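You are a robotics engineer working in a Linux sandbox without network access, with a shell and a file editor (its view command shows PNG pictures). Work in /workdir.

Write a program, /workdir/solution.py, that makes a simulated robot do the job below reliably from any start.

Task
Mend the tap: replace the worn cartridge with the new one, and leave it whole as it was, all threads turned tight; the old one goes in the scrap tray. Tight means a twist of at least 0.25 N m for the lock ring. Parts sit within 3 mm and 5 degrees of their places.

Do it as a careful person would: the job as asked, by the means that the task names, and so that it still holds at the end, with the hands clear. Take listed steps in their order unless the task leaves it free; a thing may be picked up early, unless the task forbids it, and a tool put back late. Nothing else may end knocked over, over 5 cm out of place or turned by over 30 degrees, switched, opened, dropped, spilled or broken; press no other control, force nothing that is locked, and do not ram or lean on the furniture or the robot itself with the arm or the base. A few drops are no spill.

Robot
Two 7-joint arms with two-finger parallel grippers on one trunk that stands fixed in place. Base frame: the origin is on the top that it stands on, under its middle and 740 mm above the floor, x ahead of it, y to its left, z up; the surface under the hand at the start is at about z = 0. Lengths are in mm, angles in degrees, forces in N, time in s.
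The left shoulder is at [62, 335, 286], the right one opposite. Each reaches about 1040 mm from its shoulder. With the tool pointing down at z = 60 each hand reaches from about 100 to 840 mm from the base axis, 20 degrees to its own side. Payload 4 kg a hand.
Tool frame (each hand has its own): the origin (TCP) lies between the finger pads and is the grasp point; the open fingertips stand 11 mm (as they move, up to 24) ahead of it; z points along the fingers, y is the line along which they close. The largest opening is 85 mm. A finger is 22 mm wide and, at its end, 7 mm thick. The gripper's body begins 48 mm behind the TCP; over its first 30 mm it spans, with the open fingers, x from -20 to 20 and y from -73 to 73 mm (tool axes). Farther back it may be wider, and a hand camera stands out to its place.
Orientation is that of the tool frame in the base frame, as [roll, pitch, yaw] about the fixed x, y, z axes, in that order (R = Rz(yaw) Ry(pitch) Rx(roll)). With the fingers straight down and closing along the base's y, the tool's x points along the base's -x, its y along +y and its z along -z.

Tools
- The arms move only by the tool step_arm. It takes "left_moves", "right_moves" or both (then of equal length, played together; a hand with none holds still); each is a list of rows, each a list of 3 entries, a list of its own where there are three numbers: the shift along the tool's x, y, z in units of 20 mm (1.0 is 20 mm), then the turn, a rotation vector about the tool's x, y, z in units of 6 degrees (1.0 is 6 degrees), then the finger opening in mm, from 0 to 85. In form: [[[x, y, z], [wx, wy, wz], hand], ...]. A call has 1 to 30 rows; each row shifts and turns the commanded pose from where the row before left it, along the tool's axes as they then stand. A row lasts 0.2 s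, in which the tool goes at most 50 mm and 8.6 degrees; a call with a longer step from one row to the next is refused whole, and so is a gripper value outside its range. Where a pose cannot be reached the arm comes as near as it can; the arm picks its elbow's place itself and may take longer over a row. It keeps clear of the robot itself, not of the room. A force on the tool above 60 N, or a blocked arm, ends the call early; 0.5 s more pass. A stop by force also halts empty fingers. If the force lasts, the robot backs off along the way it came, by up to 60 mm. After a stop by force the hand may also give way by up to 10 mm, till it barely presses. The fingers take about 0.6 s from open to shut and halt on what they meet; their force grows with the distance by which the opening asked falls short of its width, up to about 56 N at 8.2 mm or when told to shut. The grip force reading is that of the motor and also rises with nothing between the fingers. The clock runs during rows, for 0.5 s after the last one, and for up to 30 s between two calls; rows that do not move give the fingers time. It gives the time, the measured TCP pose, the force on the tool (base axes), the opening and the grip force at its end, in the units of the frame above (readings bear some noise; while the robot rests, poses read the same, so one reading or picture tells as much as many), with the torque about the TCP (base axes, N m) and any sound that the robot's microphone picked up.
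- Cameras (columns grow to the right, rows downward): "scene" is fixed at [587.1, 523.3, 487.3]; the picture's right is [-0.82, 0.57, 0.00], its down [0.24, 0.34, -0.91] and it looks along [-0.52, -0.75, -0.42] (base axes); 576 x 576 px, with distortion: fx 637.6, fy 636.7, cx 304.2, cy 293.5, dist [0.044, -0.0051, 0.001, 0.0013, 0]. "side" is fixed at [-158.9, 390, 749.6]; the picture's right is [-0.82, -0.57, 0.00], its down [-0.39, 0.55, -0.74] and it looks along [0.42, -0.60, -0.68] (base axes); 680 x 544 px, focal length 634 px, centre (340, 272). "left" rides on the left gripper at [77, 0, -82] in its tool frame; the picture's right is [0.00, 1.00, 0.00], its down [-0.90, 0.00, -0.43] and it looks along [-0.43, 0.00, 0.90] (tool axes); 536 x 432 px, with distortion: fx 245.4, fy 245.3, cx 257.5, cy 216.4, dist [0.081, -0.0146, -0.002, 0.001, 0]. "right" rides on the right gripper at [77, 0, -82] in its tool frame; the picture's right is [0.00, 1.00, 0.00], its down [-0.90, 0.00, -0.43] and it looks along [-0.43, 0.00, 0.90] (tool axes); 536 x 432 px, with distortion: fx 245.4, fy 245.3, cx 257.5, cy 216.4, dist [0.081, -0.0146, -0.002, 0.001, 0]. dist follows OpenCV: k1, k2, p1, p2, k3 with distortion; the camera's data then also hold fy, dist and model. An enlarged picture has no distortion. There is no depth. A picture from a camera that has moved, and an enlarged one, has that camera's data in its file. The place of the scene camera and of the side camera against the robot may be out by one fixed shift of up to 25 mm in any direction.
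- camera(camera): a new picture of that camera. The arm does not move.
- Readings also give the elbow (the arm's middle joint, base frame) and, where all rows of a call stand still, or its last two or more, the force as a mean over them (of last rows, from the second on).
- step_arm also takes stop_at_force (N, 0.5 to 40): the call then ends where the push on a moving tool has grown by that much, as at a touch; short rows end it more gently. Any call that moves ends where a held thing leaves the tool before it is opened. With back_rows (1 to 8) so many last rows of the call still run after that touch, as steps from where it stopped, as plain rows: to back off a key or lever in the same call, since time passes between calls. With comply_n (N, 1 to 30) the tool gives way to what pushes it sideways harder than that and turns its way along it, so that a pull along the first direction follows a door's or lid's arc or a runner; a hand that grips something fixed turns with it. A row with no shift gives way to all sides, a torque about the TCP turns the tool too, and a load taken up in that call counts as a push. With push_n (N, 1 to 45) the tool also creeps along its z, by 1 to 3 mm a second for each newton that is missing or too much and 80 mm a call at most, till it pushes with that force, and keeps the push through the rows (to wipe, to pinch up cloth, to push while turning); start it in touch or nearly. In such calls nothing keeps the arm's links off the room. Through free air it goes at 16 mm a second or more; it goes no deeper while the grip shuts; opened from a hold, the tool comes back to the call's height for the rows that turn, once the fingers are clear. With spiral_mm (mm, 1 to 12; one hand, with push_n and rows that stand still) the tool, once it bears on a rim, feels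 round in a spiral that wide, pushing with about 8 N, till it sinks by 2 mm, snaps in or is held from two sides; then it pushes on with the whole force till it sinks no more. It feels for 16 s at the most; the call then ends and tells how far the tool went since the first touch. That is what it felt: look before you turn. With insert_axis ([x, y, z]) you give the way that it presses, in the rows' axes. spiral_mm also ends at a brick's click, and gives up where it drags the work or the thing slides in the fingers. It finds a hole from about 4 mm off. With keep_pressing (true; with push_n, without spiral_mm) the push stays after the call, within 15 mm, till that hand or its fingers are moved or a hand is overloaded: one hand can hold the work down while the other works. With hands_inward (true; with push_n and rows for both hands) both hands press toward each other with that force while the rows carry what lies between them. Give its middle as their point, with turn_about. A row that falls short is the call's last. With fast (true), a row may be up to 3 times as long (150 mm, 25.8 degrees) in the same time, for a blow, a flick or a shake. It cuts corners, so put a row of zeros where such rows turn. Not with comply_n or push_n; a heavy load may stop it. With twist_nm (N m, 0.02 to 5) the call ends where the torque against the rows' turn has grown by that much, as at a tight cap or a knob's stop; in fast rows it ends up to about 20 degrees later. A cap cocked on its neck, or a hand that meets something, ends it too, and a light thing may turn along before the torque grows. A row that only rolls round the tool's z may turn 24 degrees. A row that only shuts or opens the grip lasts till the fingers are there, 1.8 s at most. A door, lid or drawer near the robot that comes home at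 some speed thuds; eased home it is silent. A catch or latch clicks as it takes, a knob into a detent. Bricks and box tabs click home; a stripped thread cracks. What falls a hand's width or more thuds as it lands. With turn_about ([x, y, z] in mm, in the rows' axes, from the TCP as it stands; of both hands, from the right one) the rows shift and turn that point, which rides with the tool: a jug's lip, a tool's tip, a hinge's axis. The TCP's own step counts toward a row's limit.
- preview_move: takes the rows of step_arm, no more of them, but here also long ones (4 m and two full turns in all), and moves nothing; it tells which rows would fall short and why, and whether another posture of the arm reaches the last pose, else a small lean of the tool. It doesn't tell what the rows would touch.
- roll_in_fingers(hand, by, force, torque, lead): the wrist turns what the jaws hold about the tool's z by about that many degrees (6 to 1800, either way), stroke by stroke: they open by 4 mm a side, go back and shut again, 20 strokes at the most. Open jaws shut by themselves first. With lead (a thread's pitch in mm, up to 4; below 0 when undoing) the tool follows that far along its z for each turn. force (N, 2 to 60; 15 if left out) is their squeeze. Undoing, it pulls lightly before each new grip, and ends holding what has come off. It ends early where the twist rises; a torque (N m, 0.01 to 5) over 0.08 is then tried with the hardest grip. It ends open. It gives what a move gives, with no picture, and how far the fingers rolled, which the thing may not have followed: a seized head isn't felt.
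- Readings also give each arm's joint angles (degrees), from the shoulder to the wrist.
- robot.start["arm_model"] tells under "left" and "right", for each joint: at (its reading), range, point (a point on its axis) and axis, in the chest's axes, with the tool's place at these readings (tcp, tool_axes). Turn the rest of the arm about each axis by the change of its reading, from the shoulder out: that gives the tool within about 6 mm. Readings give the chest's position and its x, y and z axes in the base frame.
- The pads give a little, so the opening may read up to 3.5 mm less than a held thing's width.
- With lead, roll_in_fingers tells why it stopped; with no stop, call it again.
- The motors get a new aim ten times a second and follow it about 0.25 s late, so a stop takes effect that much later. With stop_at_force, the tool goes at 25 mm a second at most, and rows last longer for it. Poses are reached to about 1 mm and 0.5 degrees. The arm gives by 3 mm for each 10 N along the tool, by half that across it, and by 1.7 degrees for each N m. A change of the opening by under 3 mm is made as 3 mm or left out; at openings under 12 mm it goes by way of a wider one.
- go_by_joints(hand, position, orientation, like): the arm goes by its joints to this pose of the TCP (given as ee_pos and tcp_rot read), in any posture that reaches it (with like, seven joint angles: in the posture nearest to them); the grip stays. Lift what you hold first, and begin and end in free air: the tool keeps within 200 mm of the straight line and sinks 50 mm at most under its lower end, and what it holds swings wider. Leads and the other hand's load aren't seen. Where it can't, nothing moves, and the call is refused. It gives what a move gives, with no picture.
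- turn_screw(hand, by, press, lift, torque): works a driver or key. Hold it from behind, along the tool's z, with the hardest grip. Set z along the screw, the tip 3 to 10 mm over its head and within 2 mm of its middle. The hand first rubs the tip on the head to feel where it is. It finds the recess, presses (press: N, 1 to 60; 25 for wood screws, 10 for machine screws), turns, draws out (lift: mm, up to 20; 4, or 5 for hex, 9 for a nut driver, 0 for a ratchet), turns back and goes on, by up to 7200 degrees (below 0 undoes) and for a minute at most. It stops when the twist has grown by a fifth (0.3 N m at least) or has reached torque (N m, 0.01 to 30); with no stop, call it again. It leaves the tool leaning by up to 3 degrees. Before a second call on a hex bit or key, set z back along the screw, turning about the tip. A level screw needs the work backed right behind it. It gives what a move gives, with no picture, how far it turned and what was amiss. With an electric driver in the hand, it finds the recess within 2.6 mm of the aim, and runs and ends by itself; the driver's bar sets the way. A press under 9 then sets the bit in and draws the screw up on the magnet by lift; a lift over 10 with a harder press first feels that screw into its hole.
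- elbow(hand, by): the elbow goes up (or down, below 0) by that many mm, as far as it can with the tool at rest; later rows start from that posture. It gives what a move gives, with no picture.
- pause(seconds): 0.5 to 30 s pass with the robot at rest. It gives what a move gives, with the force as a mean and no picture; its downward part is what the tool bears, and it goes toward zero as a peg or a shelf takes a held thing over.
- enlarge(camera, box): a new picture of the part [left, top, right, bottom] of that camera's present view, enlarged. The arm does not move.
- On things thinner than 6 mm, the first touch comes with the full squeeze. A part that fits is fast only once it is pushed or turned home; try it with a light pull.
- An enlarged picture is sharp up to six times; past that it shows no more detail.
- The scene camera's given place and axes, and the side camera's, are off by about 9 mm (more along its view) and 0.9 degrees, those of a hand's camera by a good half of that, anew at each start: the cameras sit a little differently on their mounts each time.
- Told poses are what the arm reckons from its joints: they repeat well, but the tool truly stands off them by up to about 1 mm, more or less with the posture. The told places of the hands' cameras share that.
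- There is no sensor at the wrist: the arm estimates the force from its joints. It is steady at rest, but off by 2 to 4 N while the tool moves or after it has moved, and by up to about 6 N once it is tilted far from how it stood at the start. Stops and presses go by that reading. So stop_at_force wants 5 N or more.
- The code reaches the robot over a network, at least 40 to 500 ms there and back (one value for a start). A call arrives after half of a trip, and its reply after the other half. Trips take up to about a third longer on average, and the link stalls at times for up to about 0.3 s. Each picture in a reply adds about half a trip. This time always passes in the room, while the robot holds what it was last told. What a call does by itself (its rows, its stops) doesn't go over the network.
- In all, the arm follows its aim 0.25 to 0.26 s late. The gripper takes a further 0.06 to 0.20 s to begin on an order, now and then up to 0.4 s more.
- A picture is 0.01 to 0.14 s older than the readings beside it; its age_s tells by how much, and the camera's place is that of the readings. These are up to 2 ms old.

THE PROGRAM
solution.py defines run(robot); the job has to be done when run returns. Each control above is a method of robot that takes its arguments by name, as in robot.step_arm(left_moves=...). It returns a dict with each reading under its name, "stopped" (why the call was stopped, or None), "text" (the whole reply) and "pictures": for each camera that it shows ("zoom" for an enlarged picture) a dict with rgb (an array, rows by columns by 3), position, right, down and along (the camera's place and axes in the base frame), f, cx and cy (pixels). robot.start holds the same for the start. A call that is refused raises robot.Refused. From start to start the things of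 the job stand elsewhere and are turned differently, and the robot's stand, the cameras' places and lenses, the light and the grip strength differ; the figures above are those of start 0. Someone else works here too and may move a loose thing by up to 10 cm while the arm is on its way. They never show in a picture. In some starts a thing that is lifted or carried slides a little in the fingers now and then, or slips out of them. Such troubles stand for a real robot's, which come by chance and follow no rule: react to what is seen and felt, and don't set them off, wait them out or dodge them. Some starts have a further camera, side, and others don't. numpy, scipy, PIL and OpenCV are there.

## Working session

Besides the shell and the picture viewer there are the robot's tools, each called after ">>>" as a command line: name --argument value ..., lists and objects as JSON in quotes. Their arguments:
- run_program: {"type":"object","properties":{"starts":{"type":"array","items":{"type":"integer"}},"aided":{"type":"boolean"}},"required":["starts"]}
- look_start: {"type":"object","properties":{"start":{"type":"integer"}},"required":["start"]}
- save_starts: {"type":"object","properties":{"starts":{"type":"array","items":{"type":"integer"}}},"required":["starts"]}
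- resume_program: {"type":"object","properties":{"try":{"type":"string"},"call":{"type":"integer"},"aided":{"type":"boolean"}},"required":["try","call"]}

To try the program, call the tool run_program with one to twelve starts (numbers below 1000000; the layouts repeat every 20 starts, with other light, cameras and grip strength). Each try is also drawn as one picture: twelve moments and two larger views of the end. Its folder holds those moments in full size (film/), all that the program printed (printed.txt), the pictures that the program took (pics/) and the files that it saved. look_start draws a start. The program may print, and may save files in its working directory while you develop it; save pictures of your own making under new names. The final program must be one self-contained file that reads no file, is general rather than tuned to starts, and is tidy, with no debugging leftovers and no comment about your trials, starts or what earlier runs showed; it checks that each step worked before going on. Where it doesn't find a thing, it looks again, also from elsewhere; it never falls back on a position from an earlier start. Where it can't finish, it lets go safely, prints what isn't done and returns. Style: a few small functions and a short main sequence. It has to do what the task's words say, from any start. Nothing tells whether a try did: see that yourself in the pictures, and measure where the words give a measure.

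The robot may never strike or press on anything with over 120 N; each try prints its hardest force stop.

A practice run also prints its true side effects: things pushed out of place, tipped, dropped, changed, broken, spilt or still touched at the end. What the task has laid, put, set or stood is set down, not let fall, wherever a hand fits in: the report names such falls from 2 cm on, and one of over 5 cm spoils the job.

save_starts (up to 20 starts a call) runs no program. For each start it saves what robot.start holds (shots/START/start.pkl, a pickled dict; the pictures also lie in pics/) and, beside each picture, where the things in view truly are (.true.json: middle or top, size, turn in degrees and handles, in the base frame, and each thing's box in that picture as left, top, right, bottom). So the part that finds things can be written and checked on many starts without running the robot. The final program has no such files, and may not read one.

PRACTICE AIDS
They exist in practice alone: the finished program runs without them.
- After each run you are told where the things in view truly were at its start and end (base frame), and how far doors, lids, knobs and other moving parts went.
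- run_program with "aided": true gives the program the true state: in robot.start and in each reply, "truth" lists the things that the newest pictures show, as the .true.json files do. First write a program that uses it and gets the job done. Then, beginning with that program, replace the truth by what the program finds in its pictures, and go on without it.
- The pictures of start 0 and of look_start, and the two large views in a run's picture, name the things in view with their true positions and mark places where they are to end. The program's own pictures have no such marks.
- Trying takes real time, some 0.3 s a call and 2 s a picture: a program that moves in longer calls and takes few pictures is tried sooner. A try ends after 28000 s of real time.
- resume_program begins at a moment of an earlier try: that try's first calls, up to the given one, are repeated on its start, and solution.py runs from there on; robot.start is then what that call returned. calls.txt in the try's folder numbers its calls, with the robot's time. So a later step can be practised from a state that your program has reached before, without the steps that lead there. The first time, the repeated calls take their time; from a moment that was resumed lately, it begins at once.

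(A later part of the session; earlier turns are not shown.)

View /workdir/v/scene0.png

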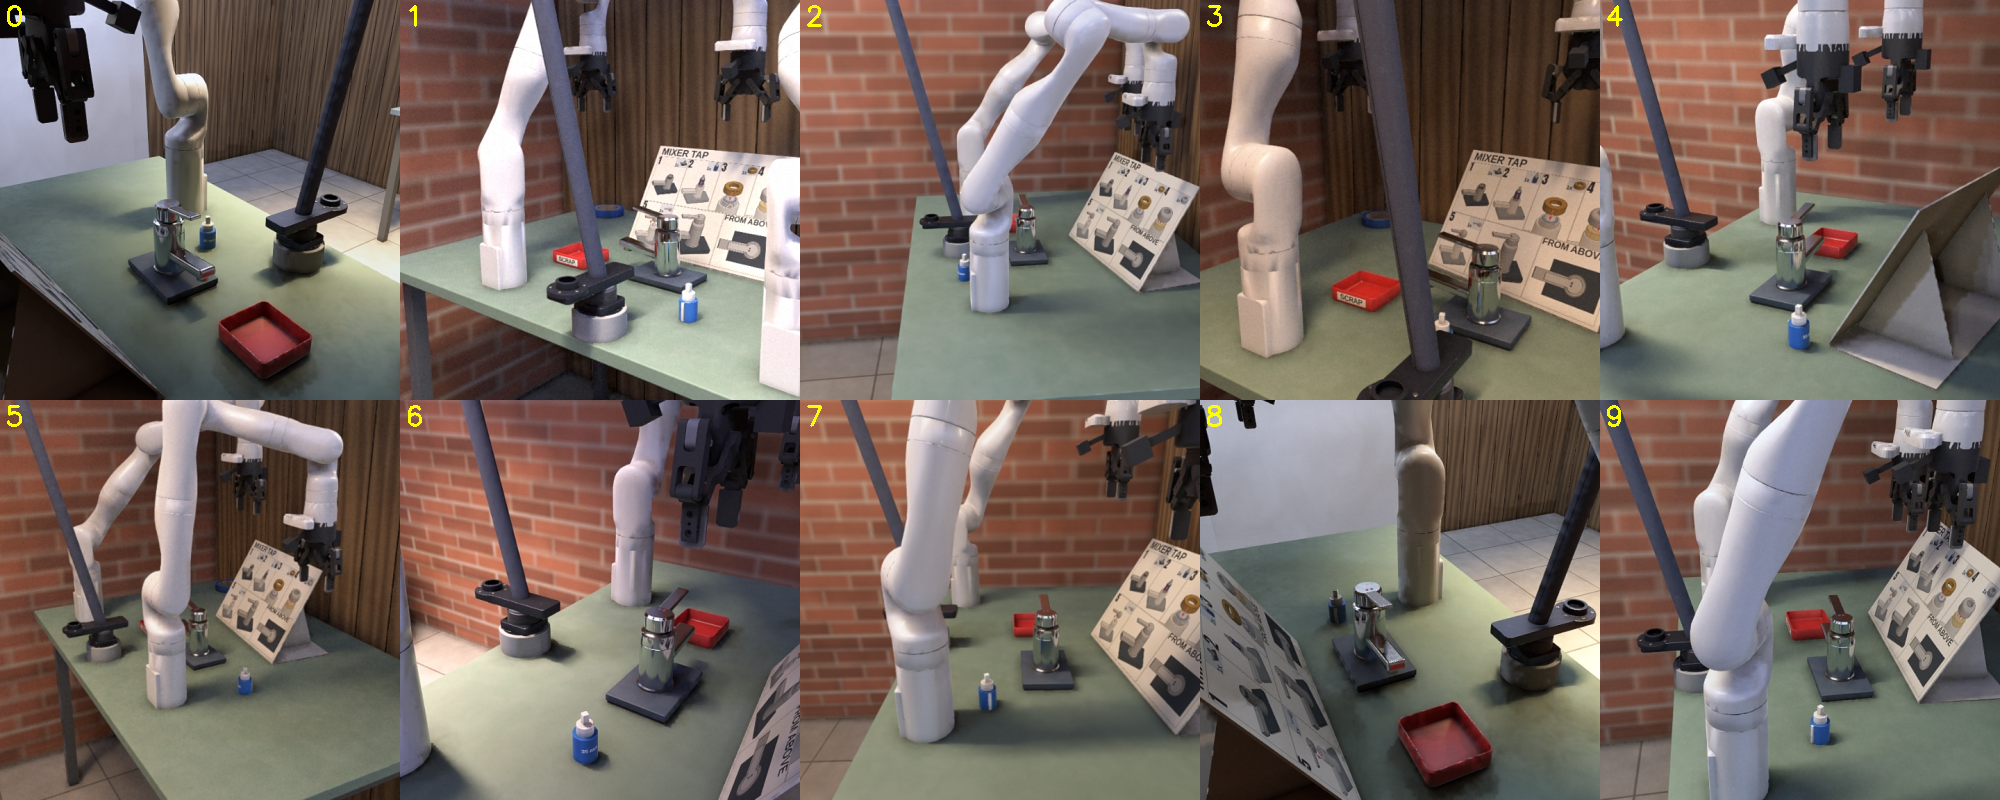

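View /workdir/v/scene1.png

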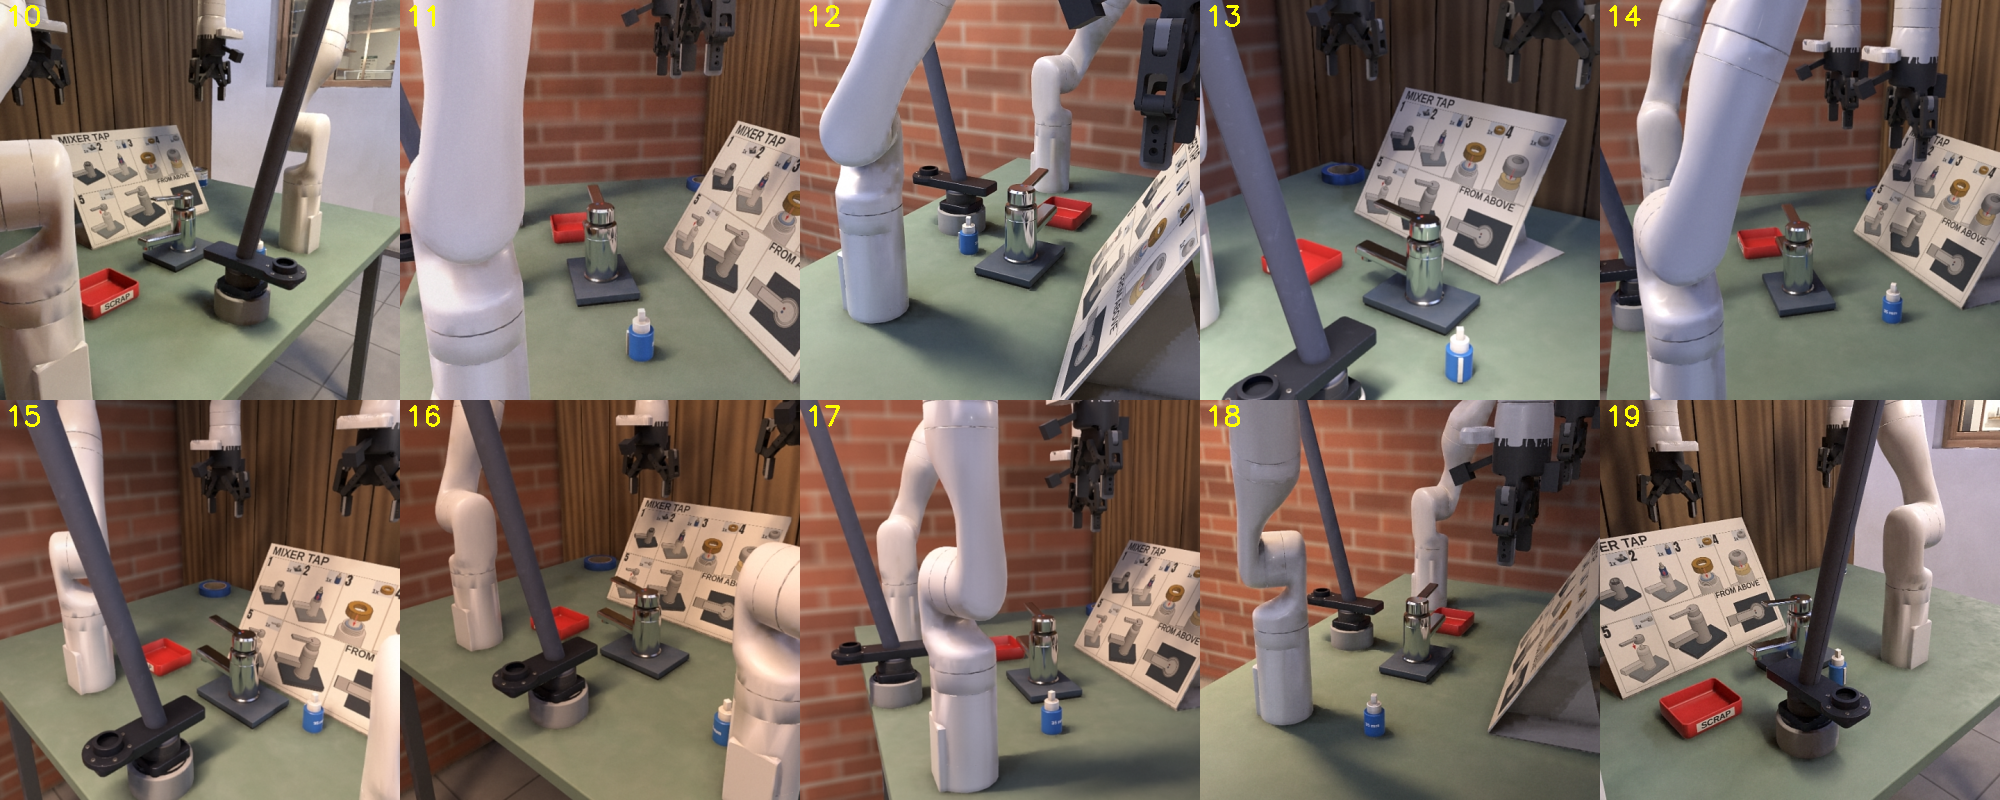

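```bash
cd /workdir; cat > solution.py <<'EOF'
import numpy as np
def run(robot):
    print(robot.start.keys())
    print([m for m in dir(robot) if not m.startswith('_')])
    print(robot.start.get('truth'))
    for cam, box in [('side',[0,80,280,420]),('side',[0,130,140,290]),('side',[110,100,250,260]),('side',[20,270,180,420]),('side',[230,250,380,410]),('side',[360,310,440,390]),('scene',[180,270,330,440]),('scene',[260,290,340,370])]:
        r=robot.enlarge(camera=cam, box=box)
        z=r['pictures']['zoom']
        print(r['text'])
        print({k:(v if k!='rgb' else v.shape) for k,v in z.items()})
EOF
```

```text
(no output)
```

>>> run_program --starts '[0]' --aided true

```text
start 0: the program ran to its end; ended at 2 s after 8 calls; force stops 0; side effects: none; picture: runs/002_start0/film.png
truly, at the start (base frame, mm): new cartridge middle [117.0, -151.0, 36.0], turned 156.0 degrees; dome cover middle [240.0, -100.0, 110.0], turned -90.0 degrees; tap lever middle [240.0, -66.0, 144.0], turned -90.0 degrees; faucet scrap top [220.0, 145.0, 4.0], turned -90.0 degrees; leaflet middle [512.0, -49.0, 133.0], turned -84.0 degrees; tap body middle [240.0, -72.0, 55.0], turned -90.0 degrees; scrap tray middle [220.0, 145.0, 15.0], turned -90.0 degrees
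truly, at the end (base frame, mm): new cartridge middle [117.0, -151.0, 36.0], turned 156.0 degrees; dome cover middle [240.0, -100.0, 110.0], turned -90.0 degrees; tap lever middle [240.0, -66.0, 144.0], turned -90.0 degrees; faucet scrap top [220.0, 145.0, 4.0], turned -90.0 degrees; leaflet middle [512.0, -49.0, 133.0], turned -84.0 degrees; tap body middle [240.0, -72.0, 55.0], turned -90.0 degrees; scrap tray middle [220.0, 145.0, 15.0], turned -90.0 degrees
 'size': [110.0, 100.0, 30.0], 'yaw': -90.0, 'tilt': 0, 'foot_top_z': [0.0, 30.0]}]
1.60 times; it has an f, cx and cy of its own
{'position': array([-158.9,  390. ,  749.6]), 'right': array([-0.8199, -0.5725,  0.    ]), 'down': array([-0.3874,  0.5548, -0.7363]), 'along': array([ 0.4215, -0.6036, -0.6767]), 'f': 1014.2, 'cx': 544.0, 'cy': 307.2, 'age_s': 0.041, 'rgb': (544, 680, 3)}
3.40 times; it has an f, cx and cy of its own
{'position': array([-158.9,  390. ,  749.6]), 'right': array([-0.8199, -0.5725,  0.    ]), 'down': array([-0.3874,  0.5548, -0.7363]), 'along': array([ 0.4215, -0.6036, -0.6767]), 'f': 2155.2, 'cx': 1156.0, 'cy': 482.8, 'age_s': 0.021, 'rgb': (544, 680, 3)}
3.40 times; it has an f, cx and cy of its own
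{'position': array([-158.9,  390. ,  749.6]), 'right': array([-0.8199, -0.5725,  0.    ]), 'down': array([-0.3874,  0.5548, -0.7363]), 'along': array([ 0.4215, -0.6036, -0.6767]), 'f': 2155.2, 'cx': 884.0, 'cy': 584.8, 'age_s': 0.044, 'rgb': (544, 680, 3)}
3.63 times; it has an f, cx and cy of its own
{'position': array([-158.9,  390. ,  749.6]), 'right': array([-0.8199, -0.5725,  0.    ]), 'down': array([-0.3874,  0.5548, -0.7363]), 'along': array([ 0.4215, -0.6036, -0.6767]), 'f': 2298.8, 'cx': 1210.4, 'cy': 7.3, 'age_s': 0.024, 'rgb': (544, 680, 3)}
3.40 times; it has an f, cx and cy of its own
{'position': array([-158.9,  390. ,  749.6]), 'right': array([-0.8199, -0.5725,  0.    ]), 'down': array([-0.3874,  0.5548, -0.7363]), 'along': array([ 0.4215, -0.6036, -0.6767]), 'f': 2155.2, 'cx': 459.0, 'cy': 74.8, 'age_s': 0.018, 'rgb': (544, 680, 3)}
6.80 times; it has an f, cx and cy of its own
{'position': array([-158.9,  390. ,  749.6]), 'right': array([-0.8199, -0.5725,  0.    ]), 'down': array([-0.3874,  0.5548, -0.7363]), 'along': array([ 0.4215, -0.6036, -0.6767]), 'f': 4310.3, 'cx': -68.0, 'cy': -258.4, 'age_s': 0.018, 'rgb': (544, 680, 3)}
3.39 times; it has an f, cx and cy of its own
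{'position': array([587.1, 523.3, 487.3]), 'right': array([-0.8234,  0.5675,  0.    ]), 'down': array([ 0.2362,  0.3427, -0.9093]), 'along': array([-0.516 , -0.7487, -0.4162]), 'f': 2163.0, 'cx': 454.6, 'cy': 79.6, 'age_s': 0.021, 'rgb': (576, 576, 3)}
7.19 times; it has an f, cx and cy of its own
{'position': array([587.1, 523.3, 487.3]), 'right': array([-0.8234,  0.5675,  0.    ]), 'down': array([ 0.2362,  0.3427, -0.9093]), 'along': array([-0.516 , -0.7487, -0.4162]), 'f': 4585.4, 'cx': 318.2, 'cy': 25.3, 'age_s': 0.035, 'rgb': (576, 576, 3)}
```

```bash
cd /workdir; ls -R runs/002_start0; cat runs/002_start0/calls.txt; head -c 1500 runs/002_start0/printed.txt; python3 -c "
import cv2,glob,numpy as np
fs=sorted(glob.glob('runs/002_start0/pics/*zoom*.png'))
print(fs)
ims=[cv2.imread(f) for f in fs]
cv2.imwrite('v/a.png',np.vstack([np.hstack(ims[1:3]),np.hstack(ims[3:5])]))
"
```

```text
runs/002_start0:
calls.txt
film
film.png
pics
printed.txt
solution.py

runs/002_start0/film:
00_0s.png
01_0s.png
02_0s.png
03_0s.png
04_0s.png
05_0s.png
06_2s.png
07_2s.png
08_2s.png
09_2s.png
10_2s.png
11_2s.png

runs/002_start0/pics:
000_left.json
000_left.png
000_right.json
000_right.png
000_scene.json
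000_scene.png
000_side.json
000_side.png
001_zoom.json
001_zoom.png
002_zoom.json
002_zoom.png
003_zoom.json
003_zoom.png
004_zoom.json
004_zoom.png
005_zoom.json
005_zoom.png
006_zoom.json
006_zoom.png
007_zoom.json
007_zoom.png
008_zoom.json
008_zoom.png
1 0.1 s enlarge
2 0.4 s enlarge
3 0.7 s enlarge
4 1.0 s enlarge
5 1.2 s enlarge
6 1.6 s enlarge
7 1.8 s enlarge
8 2.1 s enlarge
dict_keys(['stopped', 'text', 'time_s', 'left_ee_pos', 'left_tcp_rot', 'left_wrist_force', 'left_torque', 'left_opening', 'left_finger_force', 'left_joint angles', 'left_elbow', 'right_ee_pos', 'right_tcp_rot', 'right_wrist_force', 'right_torque', 'right_opening', 'right_finger_force', 'right_joint angles', 'right_elbow', 'chest position', 'chest axes', 'truth', 'pictures', 'arm_model'])
['Refused', 'start']
[{'name': 'new cartridge', 'centre': [117.0, -151.0, 36.0], 'size': [35.0, 38.0, 71.0], 'yaw': 156.0, 'tilt': 0, 'foot_top_z': [0.0, 71.0]}, {'name': 'dome cover', 'centre': [240.0, -100.0, 110.0], 'size': [56.0, 56.0, 24.0], 'yaw': -90.0, 'tilt': 0, 'foot_top_z': [98.0, 122.0]}, {'name': 'tap lever', 'centre': [240.0, -66.0, 144.0], 'size': [115.0, 48.0, 37.0], 'yaw': -90.0, 'tilt': 0, 'foot_top_z': [125.0, 162.0]}, {'name': 'faucet scrap', 'top': [220.0, 145.0, 4.0], 'size': [104.0, 94.0], 'yaw': -90.0}, {'name': 'leaflet', 'centre': [512.0, -49.0, 133.0], 'size': [420.0, 193.0, 265.0], 'yaw': -84.0, 'tilt': 0, 'foot_top_z': [0.0, 265.0]}, {'name': 'tap body', 'centre': [240.0, -72.0, 55.0], 'size': [200.0, 108.0, 110.0], 'yaw': -90.0, 'tilt': 0, 'foot_top_z': [0.0, 110.0]}, {'name': 'scrap tray', 'centre': [220.0, 145.0, 15.0], 'size': [110.0, 100.0, 30.0], 'yaw': -90.0, 'tilt': 0, 'foot_top_z': [0.0, 30.0]}]
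1.60 times; it has an f, cx and cy of its own
{'position': array([-158.9,  390. ,  749.6]), 'right': array([-0.8199, -0.5725,  0.    ]), 'down': array([-0.3874,  ['runs/002_start0/pics/001_zoom.png', 'runs/002_start0/pics/002_zoom.png', 'runs/002_start0/pics/003_zoom.png', 'runs/002_start0/pics/004_zoom.png', 'runs/002_start0/pics/005_zoom.png', 'runs/002_start0/pics/006_zoom.png', 'runs/002_start0/pics/007_zoom.png', 'runs/002_start0/pics/008_zoom.png']
```

View /workdir/v/a.png

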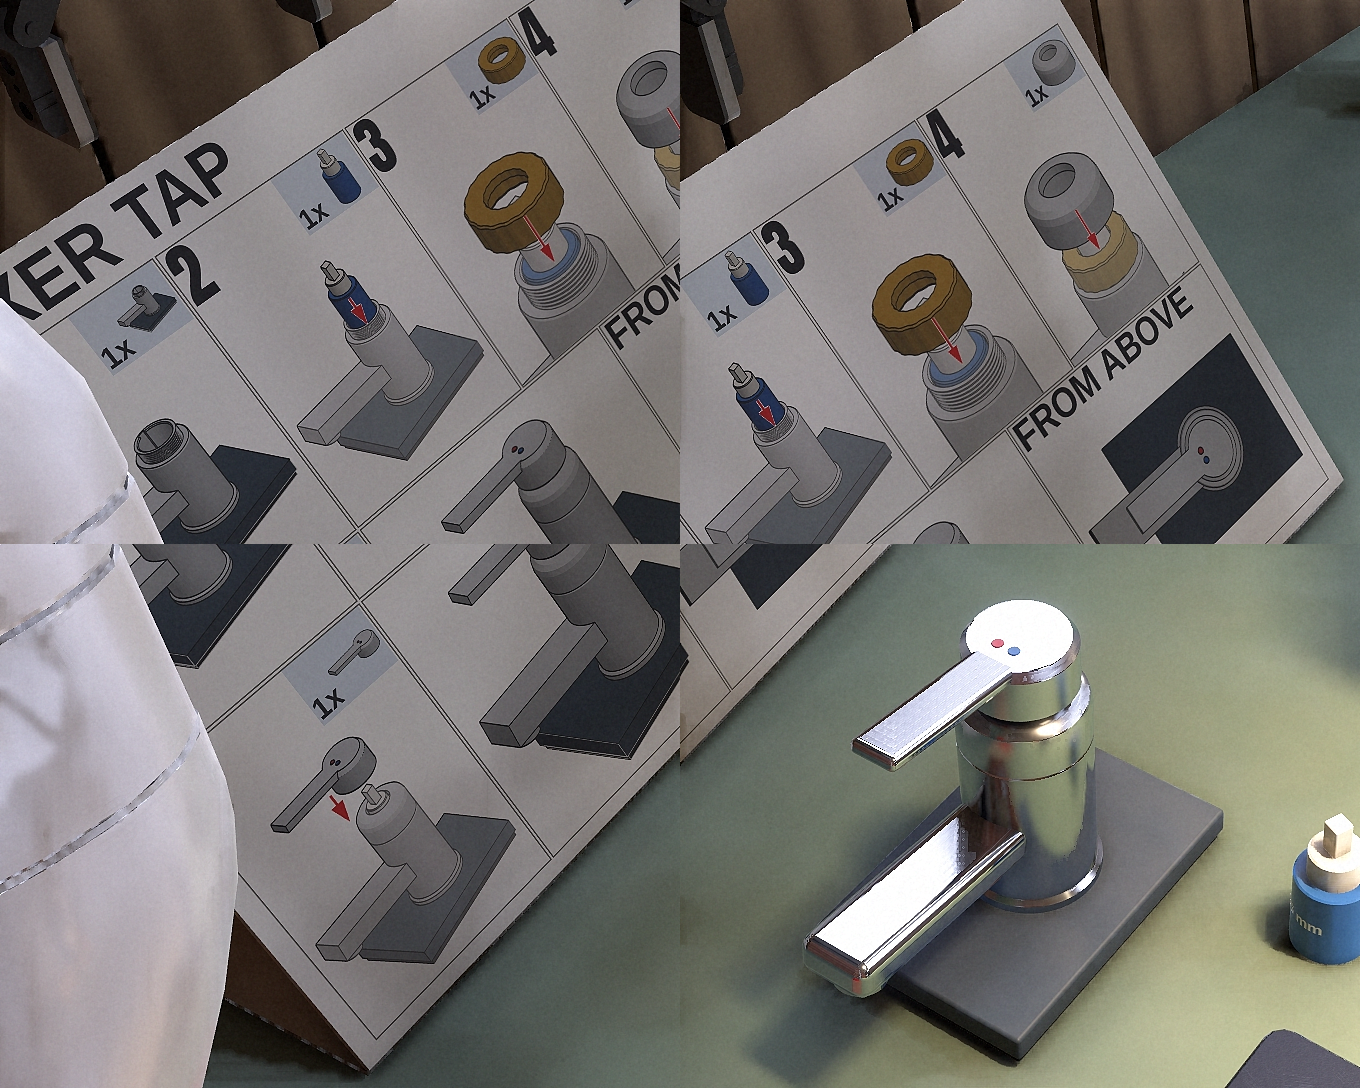

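```bash
cd /workdir; python3 -c "
import cv2,glob,numpy as np
fs=sorted(glob.glob('runs/002_start0/pics/*zoom*.png'))
ims=[cv2.imread(f) for f in fs]
cv2.imwrite('v/a.png',np.hstack([ims[5],ims[6][:544],ims[7][:544]]))
"
```

```text
(no output)
```

View /workdir/v/a.png

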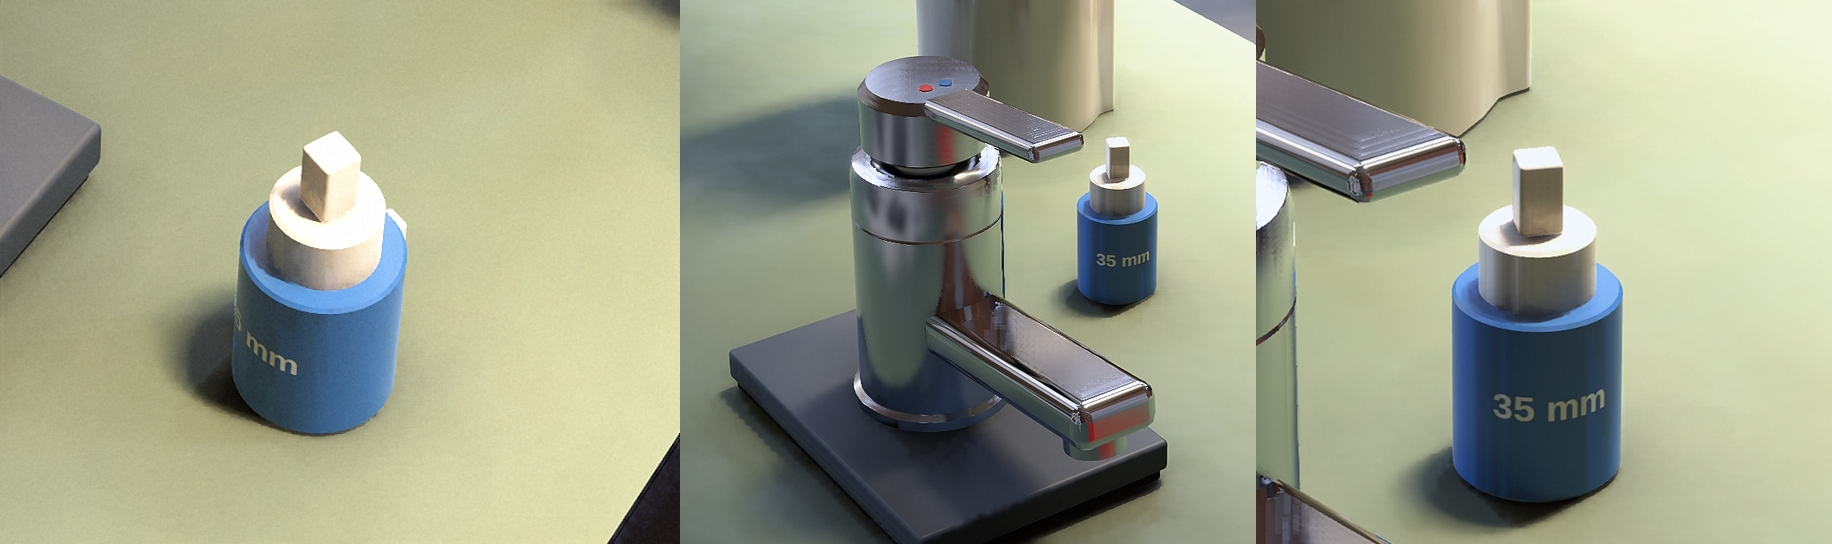

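```bash
cd /workdir; mkdir -p dev; cat > dev/lib0.py <<'EOF'
import numpy as np, cv2
from scipy.spatial.transform import Rotation as Rot

def down(yaw):
    return Rot.from_euler('xyz',[180,0,yaw],degrees=True)

class Arm:
    def __init__(s, robot, side):
        s.robot, s.side = robot, side
        s.r = robot.start
        s.grip = 85.0 if s.r[side+'_finger_force']<3 and s.r[side+'_opening']>80 else (s.r[side+'_opening'] if s.r[side+'_finger_force']<3 else 0)
    @property
    def pos(s): return np.array(s.r[s.side+'_ee_pos'],float)
    @property
    def rot(s): return Rot.from_euler('xyz',s.r[s.side+'_tcp_rot'],degrees=True)
    def show(s,tag=''):
        r=s.r;h=s.side
        print(f"{tag:14s} t={r['time_s']} {h} p={r[h+'_ee_pos']} rot={r[h+'_tcp_rot']} F={r[h+'_wrist_force']} T={r[h+'_torque']} op={r[h+'_opening']} gf={r[h+'_finger_force']} j={r[h+'_joint angles']} stopped={r['stopped']} pics={list(r.get('pictures',{}))}")
        extra=[l for l in r['text'].split('\n') if not l.startswith(('left_','right_','chest','time_s'))]
        if extra: print('      |',' | '.join(extra))
    def rows(s,rows,tag='',**kw):
        s.r=s.robot.step_arm(**{s.side+'_moves':rows},**kw); s.show(tag); return s.r
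    def plan(s,p,R=None,step=40,turn=8,n=1):
        p0,R0=s.pos,s.rot
        R=R0 if R is None else R
        d=np.array(p,float)-p0; w=(R0.inv()*R).as_rotvec(degrees=True)
        n=int(max(n,np.ceil(np.linalg.norm(d)/step),np.ceil(np.linalg.norm(w)/turn)))
        out=[]
        for i in range(n):
            Ri=R0*Rot.from_rotvec(w*i/n,degrees=True)
            out.append([list(Ri.inv().apply(d/n)/20),list(w/n/6),s.grip])
        return out
    def move(s,p,R=None,step=40,turn=8,grip=None,tag='move',still=0,**kw):
        if grip is not None: s.grip=grip
        rows=s.plan(p,R,step,turn)+[[[0,0,0],[0,0,0],s.grip]]*still
        for i in range(0,len(rows),30):
            s.rows(rows[i:i+30],tag,**kw)
            if s.r['stopped']: break
        return s.r
    def set(s,g,tag='grip'):
        s.grip=g; return s.rows([[[0,0,0],[0,0,0],g]],tag)
    def call(s,name,**kw):
        s.r=getattr(s.robot,name)(**kw); s.show(name); return s.r

def truth(r):
    return {t['name']:t for t in r.get('truth',[])}
def ptruth(r):
    for t in r.get('truth',[]):
        if t['name'] not in('leaflet','faucet scrap','scrap tray'): print('   T',t['name'],t.get('centre'),t['size'],t['yaw'],t.get('tilt'),t.get('foot_top_z'))
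def project(pic,P):
    d=np.asarray(P,float)-pic['position']
    x,y,z=d@pic['right'],d@pic['down'],d@pic['along']
    x,y=x/z,y/z
    if 'dist' in pic:
        k1,k2,p1,p2,k3=pic['dist']; r2=x*x+y*y; k=1+k1*r2+k2*r2*r2+k3*r2**3
        x,y=x*k+2*p1*x*y+p2*(r2+2*x*x), y*k+p1*(r2+2*y*y)+2*p2*x*y
    return np.stack([pic['f']*x+pic['cx'],pic.get('fy',pic['f'])*y+pic['cy']],-1)
def zoom(robot,pic,cam,P,rad):
    u,v=project(pic,P); h=rad*pic['f']/((np.asarray(P)-pic['position'])@pic['along'])
    H,W=pic['rgb'].shape[:2]
    box=[int(max(0,u-h)),int(max(0,v-h)),int(min(W,u+h)),int(min(H,v+h))]
    return robot.enlarge(camera=cam,box=box)
EOF
cat > dev/mk.sh <<'EOF'
#!/bin/bash
# usage: mk.sh < body  -> solution.py = lib0 + body
cat /workdir/dev/lib0.py - > /workdir/solution.py
EOF
chmod +x dev/mk.sh
dev/mk.sh <<'EOF'
def run(robot):
    R=Arm(robot,'right'); L=Arm(robot,'left')
    T=truth(robot.start); c=np.array(T['dome cover']['centre'])
    R.show();
    L.move([350,350,350],down(180))
    R.r=L.r
    R.move([c[0],c[1],260],down(-90))
    ptruth(R.r)
    R.move([c[0],c[1],260],down(-90))
    r=robot.camera(camera='right'); pic=r['pictures']['right']
    zoom(robot,pic,'right',[c[0],c[1],150],60)
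    R.move([c[0],c[1],200],down(-90))
    r=robot.camera(camera='right'); pic=r['pictures']['right']
    zoom(robot,pic,'right',[c[0],c[1],150],60)
    R.move([c[0],c[1],148],down(-90),step=15)
    R.set(0)
    R.call('pause',seconds=0.5)
    for i in range(8):
        R.rows([[[0,0,-0.15],[0,0,0],0]],'pull')
        ptruth(R.r)
    robot.camera(camera='scene')
EOF
```

```text
(no output)
```

>>> run_program --starts '[6]' --aided true

```text
start 6: the program ran to its end; ended at 20 s after 20 calls; force stops 0; side effects: faucet lever is still touched; picture: runs/003_start6/film.png
truly, at the start (base frame, mm): new cartridge middle [278.0, -189.0, 36.0], turned 61.0 degrees; dome cover middle [290.0, 0.0, 110.0], turned -90.0 degrees; tap lever middle [290.0, 34.0, 144.0], turned -90.0 degrees; faucet scrap top [270.0, 245.0, 4.0], turned -90.0 degrees; leaflet middle [550.0, -25.0, 133.0], turned -86.0 degrees; scrap tray middle [270.0, 245.0, 15.0], turned -90.0 degrees; tap body middle [290.0, 28.0, 55.0], turned -90.0 degrees
truly, at the end (base frame, mm): new cartridge middle [278.0, -189.0, 36.0], turned 61.0 degrees; dome cover middle [290.0, -2.0, 110.0], turned -90.0 degrees; tap lever middle [290.0, 34.0, 168.0], turned -90.0 degrees; worn cartridge middle [291.0, -2.0, 105.0], turned -90.0 degrees; faucet scrap top [270.0, 245.0, 4.0], turned -90.0 degrees; tap body middle [290.0, 26.0, 55.0], turned -90.0 degrees; leaflet middle [550.0, -25.0, 133.0], turned -86.0 degrees; scrap tray middle [270.0, 245.0, 15.0], turned -90.0 degrees
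tap lever [290.0, 34.0, 159.0] [115.0, 48.0, 37.0] -90.0 0 [140.0, 177.0]
   T tap body [290.0, 26.0, 55.0] [200.0, 108.0, 110.0] -90.0 0 [0.0, 110.0]
pull           t=17.6 right p=[289.4, 1.0, 164.2] rot=[-179.9, 0.3, -90.0] F=[-0.8, -0.4, -3.3] T=[-0.06, -0.06, -0.19] op=48.0 gf=47.1 j=[8.8, 53.6, -85.0, 105.9, 55.6, 76.5, 161.0] stopped=None pics=[]
      | right joints allow a turn about the tool's z of: [360.0, -30.0]
   T new cartridge [278.0, -189.0, 36.0] [35.0, 38.0, 71.0] 61.0 0 [0.0, 71.0]
   T dome cover [290.0, -2.0, 110.0] [56.0, 56.0, 24.0] -90.0 0 [98.0, 122.0]
   T tap lever [289.0, 34.0, 160.0] [115.0, 48.0, 37.0] -90.0 0 [141.0, 178.0]
   T tap body [290.0, 26.0, 55.0] [200.0, 108.0, 110.0] -90.0 0 [0.0, 110.0]
pull           t=18.3 right p=[289.4, 0.4, 166.0] rot=[180.0, 0.2, -90.0] F=[-0.5, -0.3, -3.5] T=[0.01, 0.03, -0.05] op=48.0 gf=47.9 j=[8.7, 53.5, -85.2, 105.7, 55.3, 76.8, 161.2] stopped=None pics=[]
      | right joints allow a turn about the tool's z of: [360.0, -30.0]
   T new cartridge [278.0, -189.0, 36.0] [35.0, 38.0, 71.0] 61.0 0 [0.0, 71.0]
   T dome cover [290.0, -2.0, 110.0] [56.0, 56.0, 24.0] -90.0 0 [98.0, 122.0]
   T tap lever [289.0, 34.0, 162.0] [115.0, 48.0, 37.0] -90.0 0 [143.0, 180.0]
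   T tap body [290.0, 26.0, 55.0] [200.0, 108.0, 110.0] -90.0 0 [0.0, 110.0]
pull           t=19.1 right p=[289.6, 0.4, 169.2] rot=[180.0, 0.2, -90.0] F=[-1.0, -0.4, -4.3] T=[-0.08, -0.13, 0.07] op=48.0 gf=47.4 j=[8.6, 53.2, -85.5, 105.4, 55.0, 77.1, 161.5] stopped=None pics=[]
      | right joints allow a turn about the tool's z of: [360.0, -30.0]
   T new cartridge [278.0, -189.0, 36.0] [35.0, 38.0, 71.0] 61.0 0 [0.0, 71.0]
   T dome cover [290.0, -2.0, 110.0] [56.0, 56.0, 24.0] -90.0 0 [98.0, 122.0]
   T tap lever [290.0, 34.0, 165.0] [115.0, 48.0, 37.0] -90.0 0 [146.0, 183.0]
   T tap body [290.0, 26.0, 55.0] [200.0, 108.0, 110.0] -90.0 0 [0.0, 110.0]
pull           t=19.9 right p=[289.5, 0.6, 172.5] rot=[180.0, 0.2, -90.0] F=[-0.7, 0.4, -4.1] T=[-0.17, -0.16, -0.04] op=48.0 gf=47.9 j=[8.6, 53.0, -85.7, 105.1, 54.6, 77.5, 161.7] stopped=None pics=[]
      | right joints allow a turn about the tool's z of: [360.0, -30.0]
   T new cartridge [278.0, -189.0, 36.0] [35.0, 38.0, 71.0] 61.0 0 [0.0, 71.0]
   T dome cover [290.0, -2.0, 110.0] [56.0, 56.0, 24.0] -90.0 0 [98.0, 122.0]
   T tap lever [290.0, 34.0, 168.0] [115.0, 48.0, 37.0] -90.0 0 [149.0, 187.0]
   T tap body [290.0, 26.0, 55.0] [200.0, 108.0, 110.0] -90.0 0 [0.0, 110.0]
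```

```bash
cd /workdir; grep -v "new cartridge" runs/003_start6/printed.txt | cut -c1-260 | head -70; ls runs/003_start6/pics; cat runs/003_start6/calls.txt
```

```text
               t=0.0 right p=[422.2, -181.7, 345.6] rot=[180.0, 0.0, 180.0] F=[0.1, -0.1, 0.0] T=[0.01, 0.02, 0.01] op=85.2 gf=0.1 j=[-16.7, 17.6, -52.9, 85.7, 14.0, 83.7, 143.5] stopped=None pics=['scene', 'right', 'left', 'side']
move           t=4.0 left p=[350.6, 349.2, 350.0] rot=[-180.0, 0.0, 179.9] F=[-0.9, 0.5, -0.9] T=[-0.03, -0.2, -0.08] op=85.2 gf=0.1 j=[-73.9, 33.1, -110.5, 99.8, 30.8, 92.6, 141.5] stopped=None pics=[]
      | left joints allow a turn about the tool's z of: [60.0, -360.0]
move           t=7.1 right p=[290.0, 0.3, 260.7] rot=[179.9, -0.2, -89.9] F=[-1.0, 0.2, 0.2] T=[-0.15, -0.22, -0.07] op=85.2 gf=0.0 j=[6.9, 43.7, -88.2, 95.4, 43.8, 85.0, 170.9] stopped=None pics=[]
      | right joints allow a turn about the tool's z of: [360.0, -20.0]
   T dome cover [290.0, 0.0, 110.0] [56.0, 56.0, 24.0] -90.0 0 [98.0, 122.0]
   T tap lever [290.0, 34.0, 144.0] [115.0, 48.0, 37.0] -90.0 0 [125.0, 162.0]
   T tap body [290.0, 28.0, 55.0] [200.0, 108.0, 110.0] -90.0 0 [0.0, 110.0]
move           t=7.8 right p=[290.1, -0.1, 259.8] rot=[-179.7, 0.2, -90.0] F=[-0.8, 0.2, 0.9] T=[-0.16, -0.16, 0.12] op=85.2 gf=0.0 j=[6.5, 44.7, -89.8, 96.1, 45.2, 85.4, 169.4] stopped=None pics=[]
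      | right joints allow a turn about the tool's z of: [360.0, -20.0]
move           t=9.0 right p=[289.9, -0.5, 199.6] rot=[-180.0, -0.1, -90.0] F=[-1.4, -0.7, 0.3] T=[0.02, -0.12, 0.06] op=85.2 gf=0.0 j=[7.9, 51.3, -88.3, 102.4, 52.2, 81.1, 163.4] stopped=None pics=[]
      | right joints allow a turn about the tool's z of: [360.0, -30.0]
move           t=10.6 right p=[289.3, 0.2, 148.3] rot=[179.9, -0.1, -90.0] F=[-0.5, -0.8, 1.5] T=[-0.05, -0.08, 0.11] op=85.2 gf=0.1 j=[9.5, 54.9, -83.6, 107.0, 57.1, 75.3, 160.0] stopped=None pics=[]
      | right joints allow a turn about the tool's z of: [360.0, -30.0]
grip           t=12.7 right p=[289.9, 0.3, 148.4] rot=[180.0, 0.3, -90.0] F=[-0.7, -1.1, 1.0] T=[0.22, 0.0, 0.03] op=48.0 gf=47.5 j=[9.1, 54.9, -83.7, 107.2, 57.3, 74.9, 160.0] stopped=None pics=[]
      | right joints allow a turn about the tool's z of: [360.0, -30.0]
pause          t=13.7 right p=[289.9, 0.3, 148.4] rot=[180.0, 0.3, -90.0] F=[-0.8, -1.2, 1.0] T=[0.24, 0.0, 0.01] op=48.0 gf=48.3 j=[9.1, 54.9, -83.7, 107.2, 57.3, 74.9, 160.0] stopped=None pics=[]
pull           t=14.5 right p=[289.9, 0.3, 148.4] rot=[180.0, 0.3, -90.0] F=[-0.6, 0.6, -7.7] T=[0.26, -0.06, 0.03] op=48.0 gf=48.1 j=[9.1, 54.8, -83.7, 107.2, 57.3, 74.9, 160.0] stopped=None pics=[]
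      | right joints allow a turn about the tool's z of: [360.0, -30.0]
   T dome cover [290.0, 0.0, 110.0] [56.0, 56.0, 24.0] -90.0 0 [98.0, 122.0]
   T tap lever [290.0, 34.0, 144.0] [115.0, 48.0, 37.0] -90.0 0 [125.0, 162.0]
   T tap body [290.0, 28.0, 55.0] [200.0, 108.0, 110.0] -90.0 0 [0.0, 110.0]
pull           t=15.2 right p=[289.9, 0.3, 148.4] rot=[180.0, 0.3, -90.0] F=[-0.5, 2.1, -15.2] T=[0.24, -0.11, 0.03] op=48.0 gf=47.7 j=[9.1, 54.8, -83.7, 107.2, 57.3, 74.9, 160.0] stopped=None pics=[]
      | right joints allow a turn about the tool's z of: [360.0, -30.0]
   T dome cover [290.0, 0.0, 110.0] [56.0, 56.0, 24.0] -90.0 0 [98.0, 122.0]
   T tap lever [290.0, 34.0, 144.0] [115.0, 48.0, 37.0] -90.0 0 [125.0, 162.0]
   T tap body [290.0, 28.0, 55.0] [200.0, 108.0, 110.0] -90.0 0 [0.0, 110.0]
pull           t=16.0 right p=[289.7, -0.8, 148.4] rot=[180.0, 0.2, -90.0] F=[-0.4, 1.0, -24.2] T=[0.03, -0.17, 0.13] op=48.0 gf=47.7 j=[9.1, 54.8, -83.7, 107.3, 57.2, 75.0, 160.0] stopped=None pics=[]
      | right joints allow a turn about the tool's z of: [360.0, -30.0]
   T dome cover [290.0, -1.0, 110.0] [56.0, 56.0, 24.0] -90.0 0 [98.0, 122.0]
   T tap lever [290.0, 32.0, 144.0] [115.0, 48.0, 37.0] -90.0 0 [125.0, 162.0]
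   T tap body [290.0, 27.0, 55.0] [200.0, 108.0, 110.0] -90.0 0 [0.0, 110.0]
pull           t=16.8 right p=[289.8, 0.5, 163.2] rot=[-179.8, 0.2, -90.0] F=[-0.4, -4.8, -2.3] T=[-0.12, -0.07, 0.02] op=48.0 gf=47.4 j=[8.9, 53.6, -84.9, 106.0, 55.8, 76.5, 160.8] stopped=None pics=[]
      | right joints allow a turn about the tool's z of: [360.0, -30.0] | heard: pop
   T dome cover [290.0, -2.0, 110.0] [56.0, 56.0, 24.0] -90.0 0 [98.0, 122.0]
   T tap lever [290.0, 34.0, 159.0] [115.0, 48.0, 37.0] -90.0 0 [140.0, 177.0]
   T tap body [290.0, 26.0, 55.0] [200.0, 108.0, 110.0] -90.0 0 [0.0, 110.0]
pull           t=17.6 right p=[289.4, 1.0, 164.2] rot=[-179.9, 0.3, -90.0] F=[-0.8, -0.4, -3.3] T=[-0.06, -0.06, -0.19] op=48.0 gf=47.1 j=[8.8, 53.6, -85.0, 105.9, 55.6, 76.5, 161.0] stopped=None pics=[]
      | right joints allow a turn about the tool's z of: [360.0, -30.0]
   T dome cover [290.0, -2.0, 110.0] [56.0, 56.0, 24.0] -90.0 0 [98.0, 122.0]
   T tap lever [289.0, 34.0, 160.0] [115.0, 48.0, 37.0] -90.0 0 [141.0, 178.0]
   T tap body [290.0, 26.0, 55.0] [200.0, 108.0, 110.0] -90.0 0 [0.0, 110.0]
pull           t=18.3 right p=[289.4, 0.4, 166.0] rot=[180.0, 0.2, -90.0] F=[-0.5, -0.3, -3.5] T=[0.01, 0.03, -0.05] op=48.0 gf=47.9 j=[8.7, 53.5, -85.2, 105.7, 55.3, 76.8, 161.2] stopped=None pics=[]
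      | right joints allow a turn about the tool's z of: [360.0, -30.0]
   T dome cover [290.0, -2.0, 110.0] [56.0, 56.0, 24.0] -90.0 0 [98.0, 122.0]
   T tap lever [289.0, 34.0, 162.0] [115.0, 48.0, 37.0] -90.0 0 [143.0, 180.0]
   T tap body [290.0, 26.0, 55.0] [200.0, 108.0, 110.0] -90.0 0 [0.0, 110.0]
pull           t=19.1 right p=[289.6, 0.4, 169.2] rot=[180.0, 0.2, -90.0] F=[-1.0, -0.4, -4.3] T=[-0.08, -0.13, 0.07] op=48.0 gf=47.4 j=[8.6, 53.2, -85.5, 105.4, 55.0, 77.1, 161.5] stopped=None pics=[]
      | right joints allow a turn about the tool's z of: [360.0, -30.0]
   T dome cover [290.0, -2.0, 110.0] [56.0, 56.0, 24.0] -90.0 0 [98.0, 122.0]
   T tap lever [290.0, 34.0, 165.0] [115.0, 48.0, 37.0] -90.0 0 [146.0, 183.0]
   T tap body [290.0, 26.0, 55.0] [200.0, 108.0, 110.0] -90.0 0 [0.0, 110.0]
pull           t=19.9 right p=[289.5, 0.6, 172.5] rot=[180.0, 0.2, -90.0] F=[-0.7, 0.4, -4.1] T=[-0.17, -0.16, -0.04] op=48.0 gf=47.9 j=[8.6, 53.0, -85.7, 105.1, 54.6, 77.5, 161.7] stopped=None pics=[]
      | right joints allow a turn about the tool's z of: [360.0, -30.0]
   T dome cover [290.0, -2.0, 110.0] [56.0, 56.0, 24.0] -90.0 0 [98.0, 122.0]
   T tap lever [290.0, 34.0, 168.0] [115.0, 48.0, 37.0] -90.0 0 [149.0, 187.0]
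   T tap body [290.0, 26.0, 55.0] [200.0, 108.0, 110.0] -90.0 0 [0.0, 110.0]
000_left.json
000_left.png
000_right.json
000_right.png
000_scene.json
000_scene.png
000_side.json
000_side.png
005_right.json
005_right.png
006_zoom.json
006_zoom.png
008_right.json
008_right.png
009_zoom.json
009_zoom.png
023_scene.json
023_scene.png
1 4.0 s step_arm
2 7.1 s step_arm
3 7.8 s step_arm
4 7.9 s camera
5 8.0 s enlarge
6 9.0 s step_arm
7 9.1 s camera
8 9.2 s enlarge
9 10.6 s step_arm
10 12.7 s step_arm
11 13.7 s pause
12 14.5 s step_arm
13 15.2 s step_arm
14 16.0 s step_arm
15 16.8 s step_arm
16 17.6 s step_arm
17 18.3 s step_arm
18 19.1 s step_arm
19 19.9 s step_arm
20 19.9 s camera
```

View /workdir/runs/003_start6/film.png

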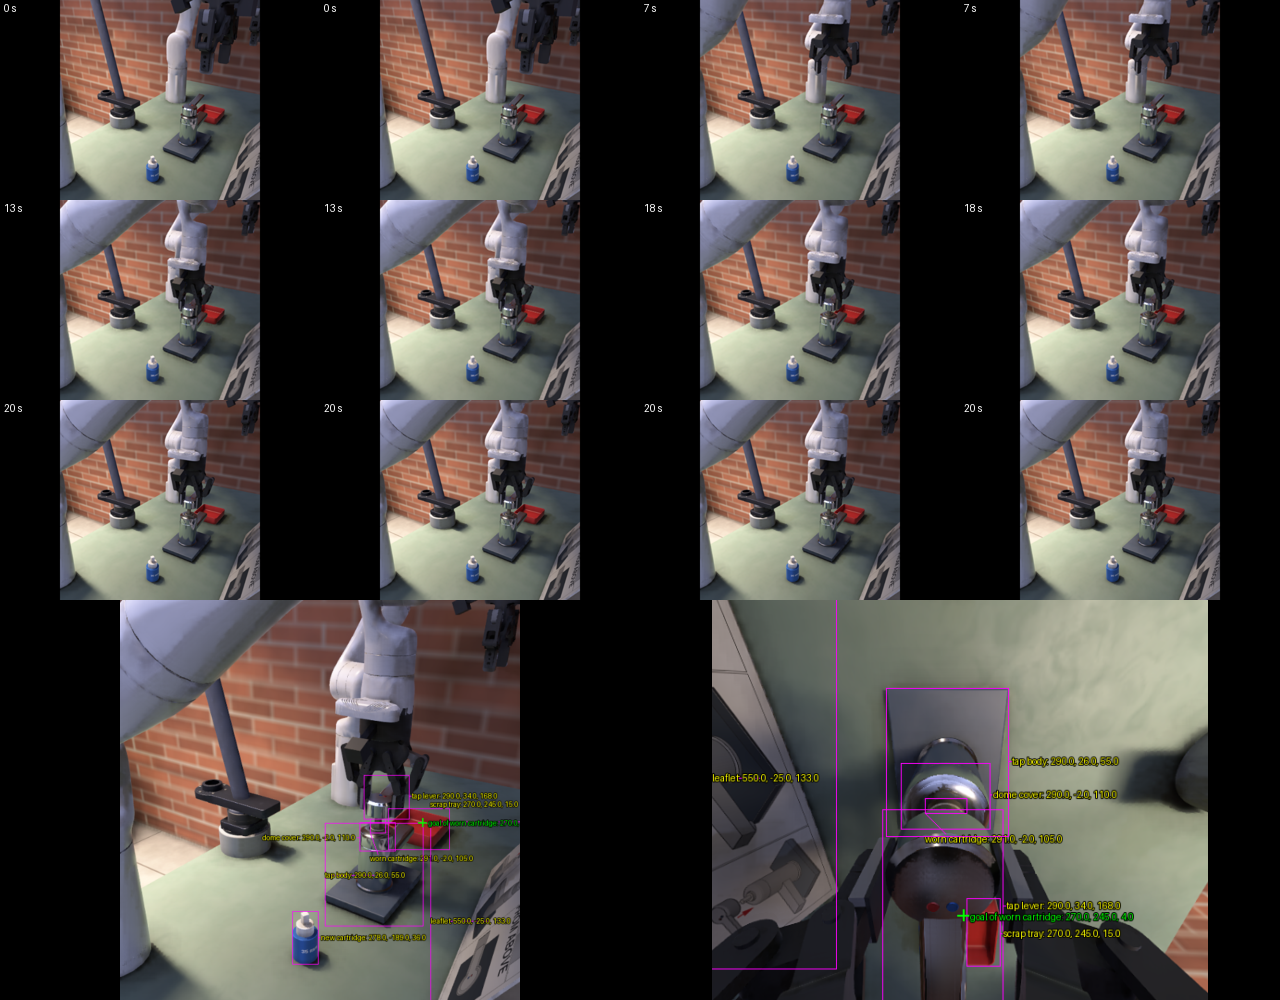

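```bash
cd /workdir; cat > dev/tile.py <<'EOF'
import sys,cv2,numpy as np,glob
# tile.py out cols height files...
out,cols,h=sys.argv[1],int(sys.argv[2]),int(sys.argv[3])
fs=[]
for a in sys.argv[4:]: fs+=sorted(glob.glob(a))
ims=[]
for f in fs:
    im=cv2.imread(f); s=h/im.shape[0]
    im=cv2.resize(im,None,fx=s,fy=s,interpolation=cv2.INTER_AREA if s<1 else cv2.INTER_CUBIC)[:h]
    lab='/'.join(f.replace('/pics','').split('/')[-2:]).replace('.png','')
    cv2.putText(im,lab,(3,14),0,0.45,(0,255,255),1); ims.append(im)
w=max(i.shape[1] for i in ims)
ims=[np.pad(i,((0,h-i.shape[0]),(0,w-i.shape[1]),(0,0))) for i in ims]
while len(ims)%cols: ims.append(np.zeros_like(ims[0]))
cv2.imwrite(out,np.vstack([np.hstack(ims[i:i+cols]) for i in range(0,len(ims),cols)]))
EOF
python3 dev/tile.py v/a.png 2 432 'runs/003_start6/pics/00[5-9]*.png'
```

```text
(no output)
```

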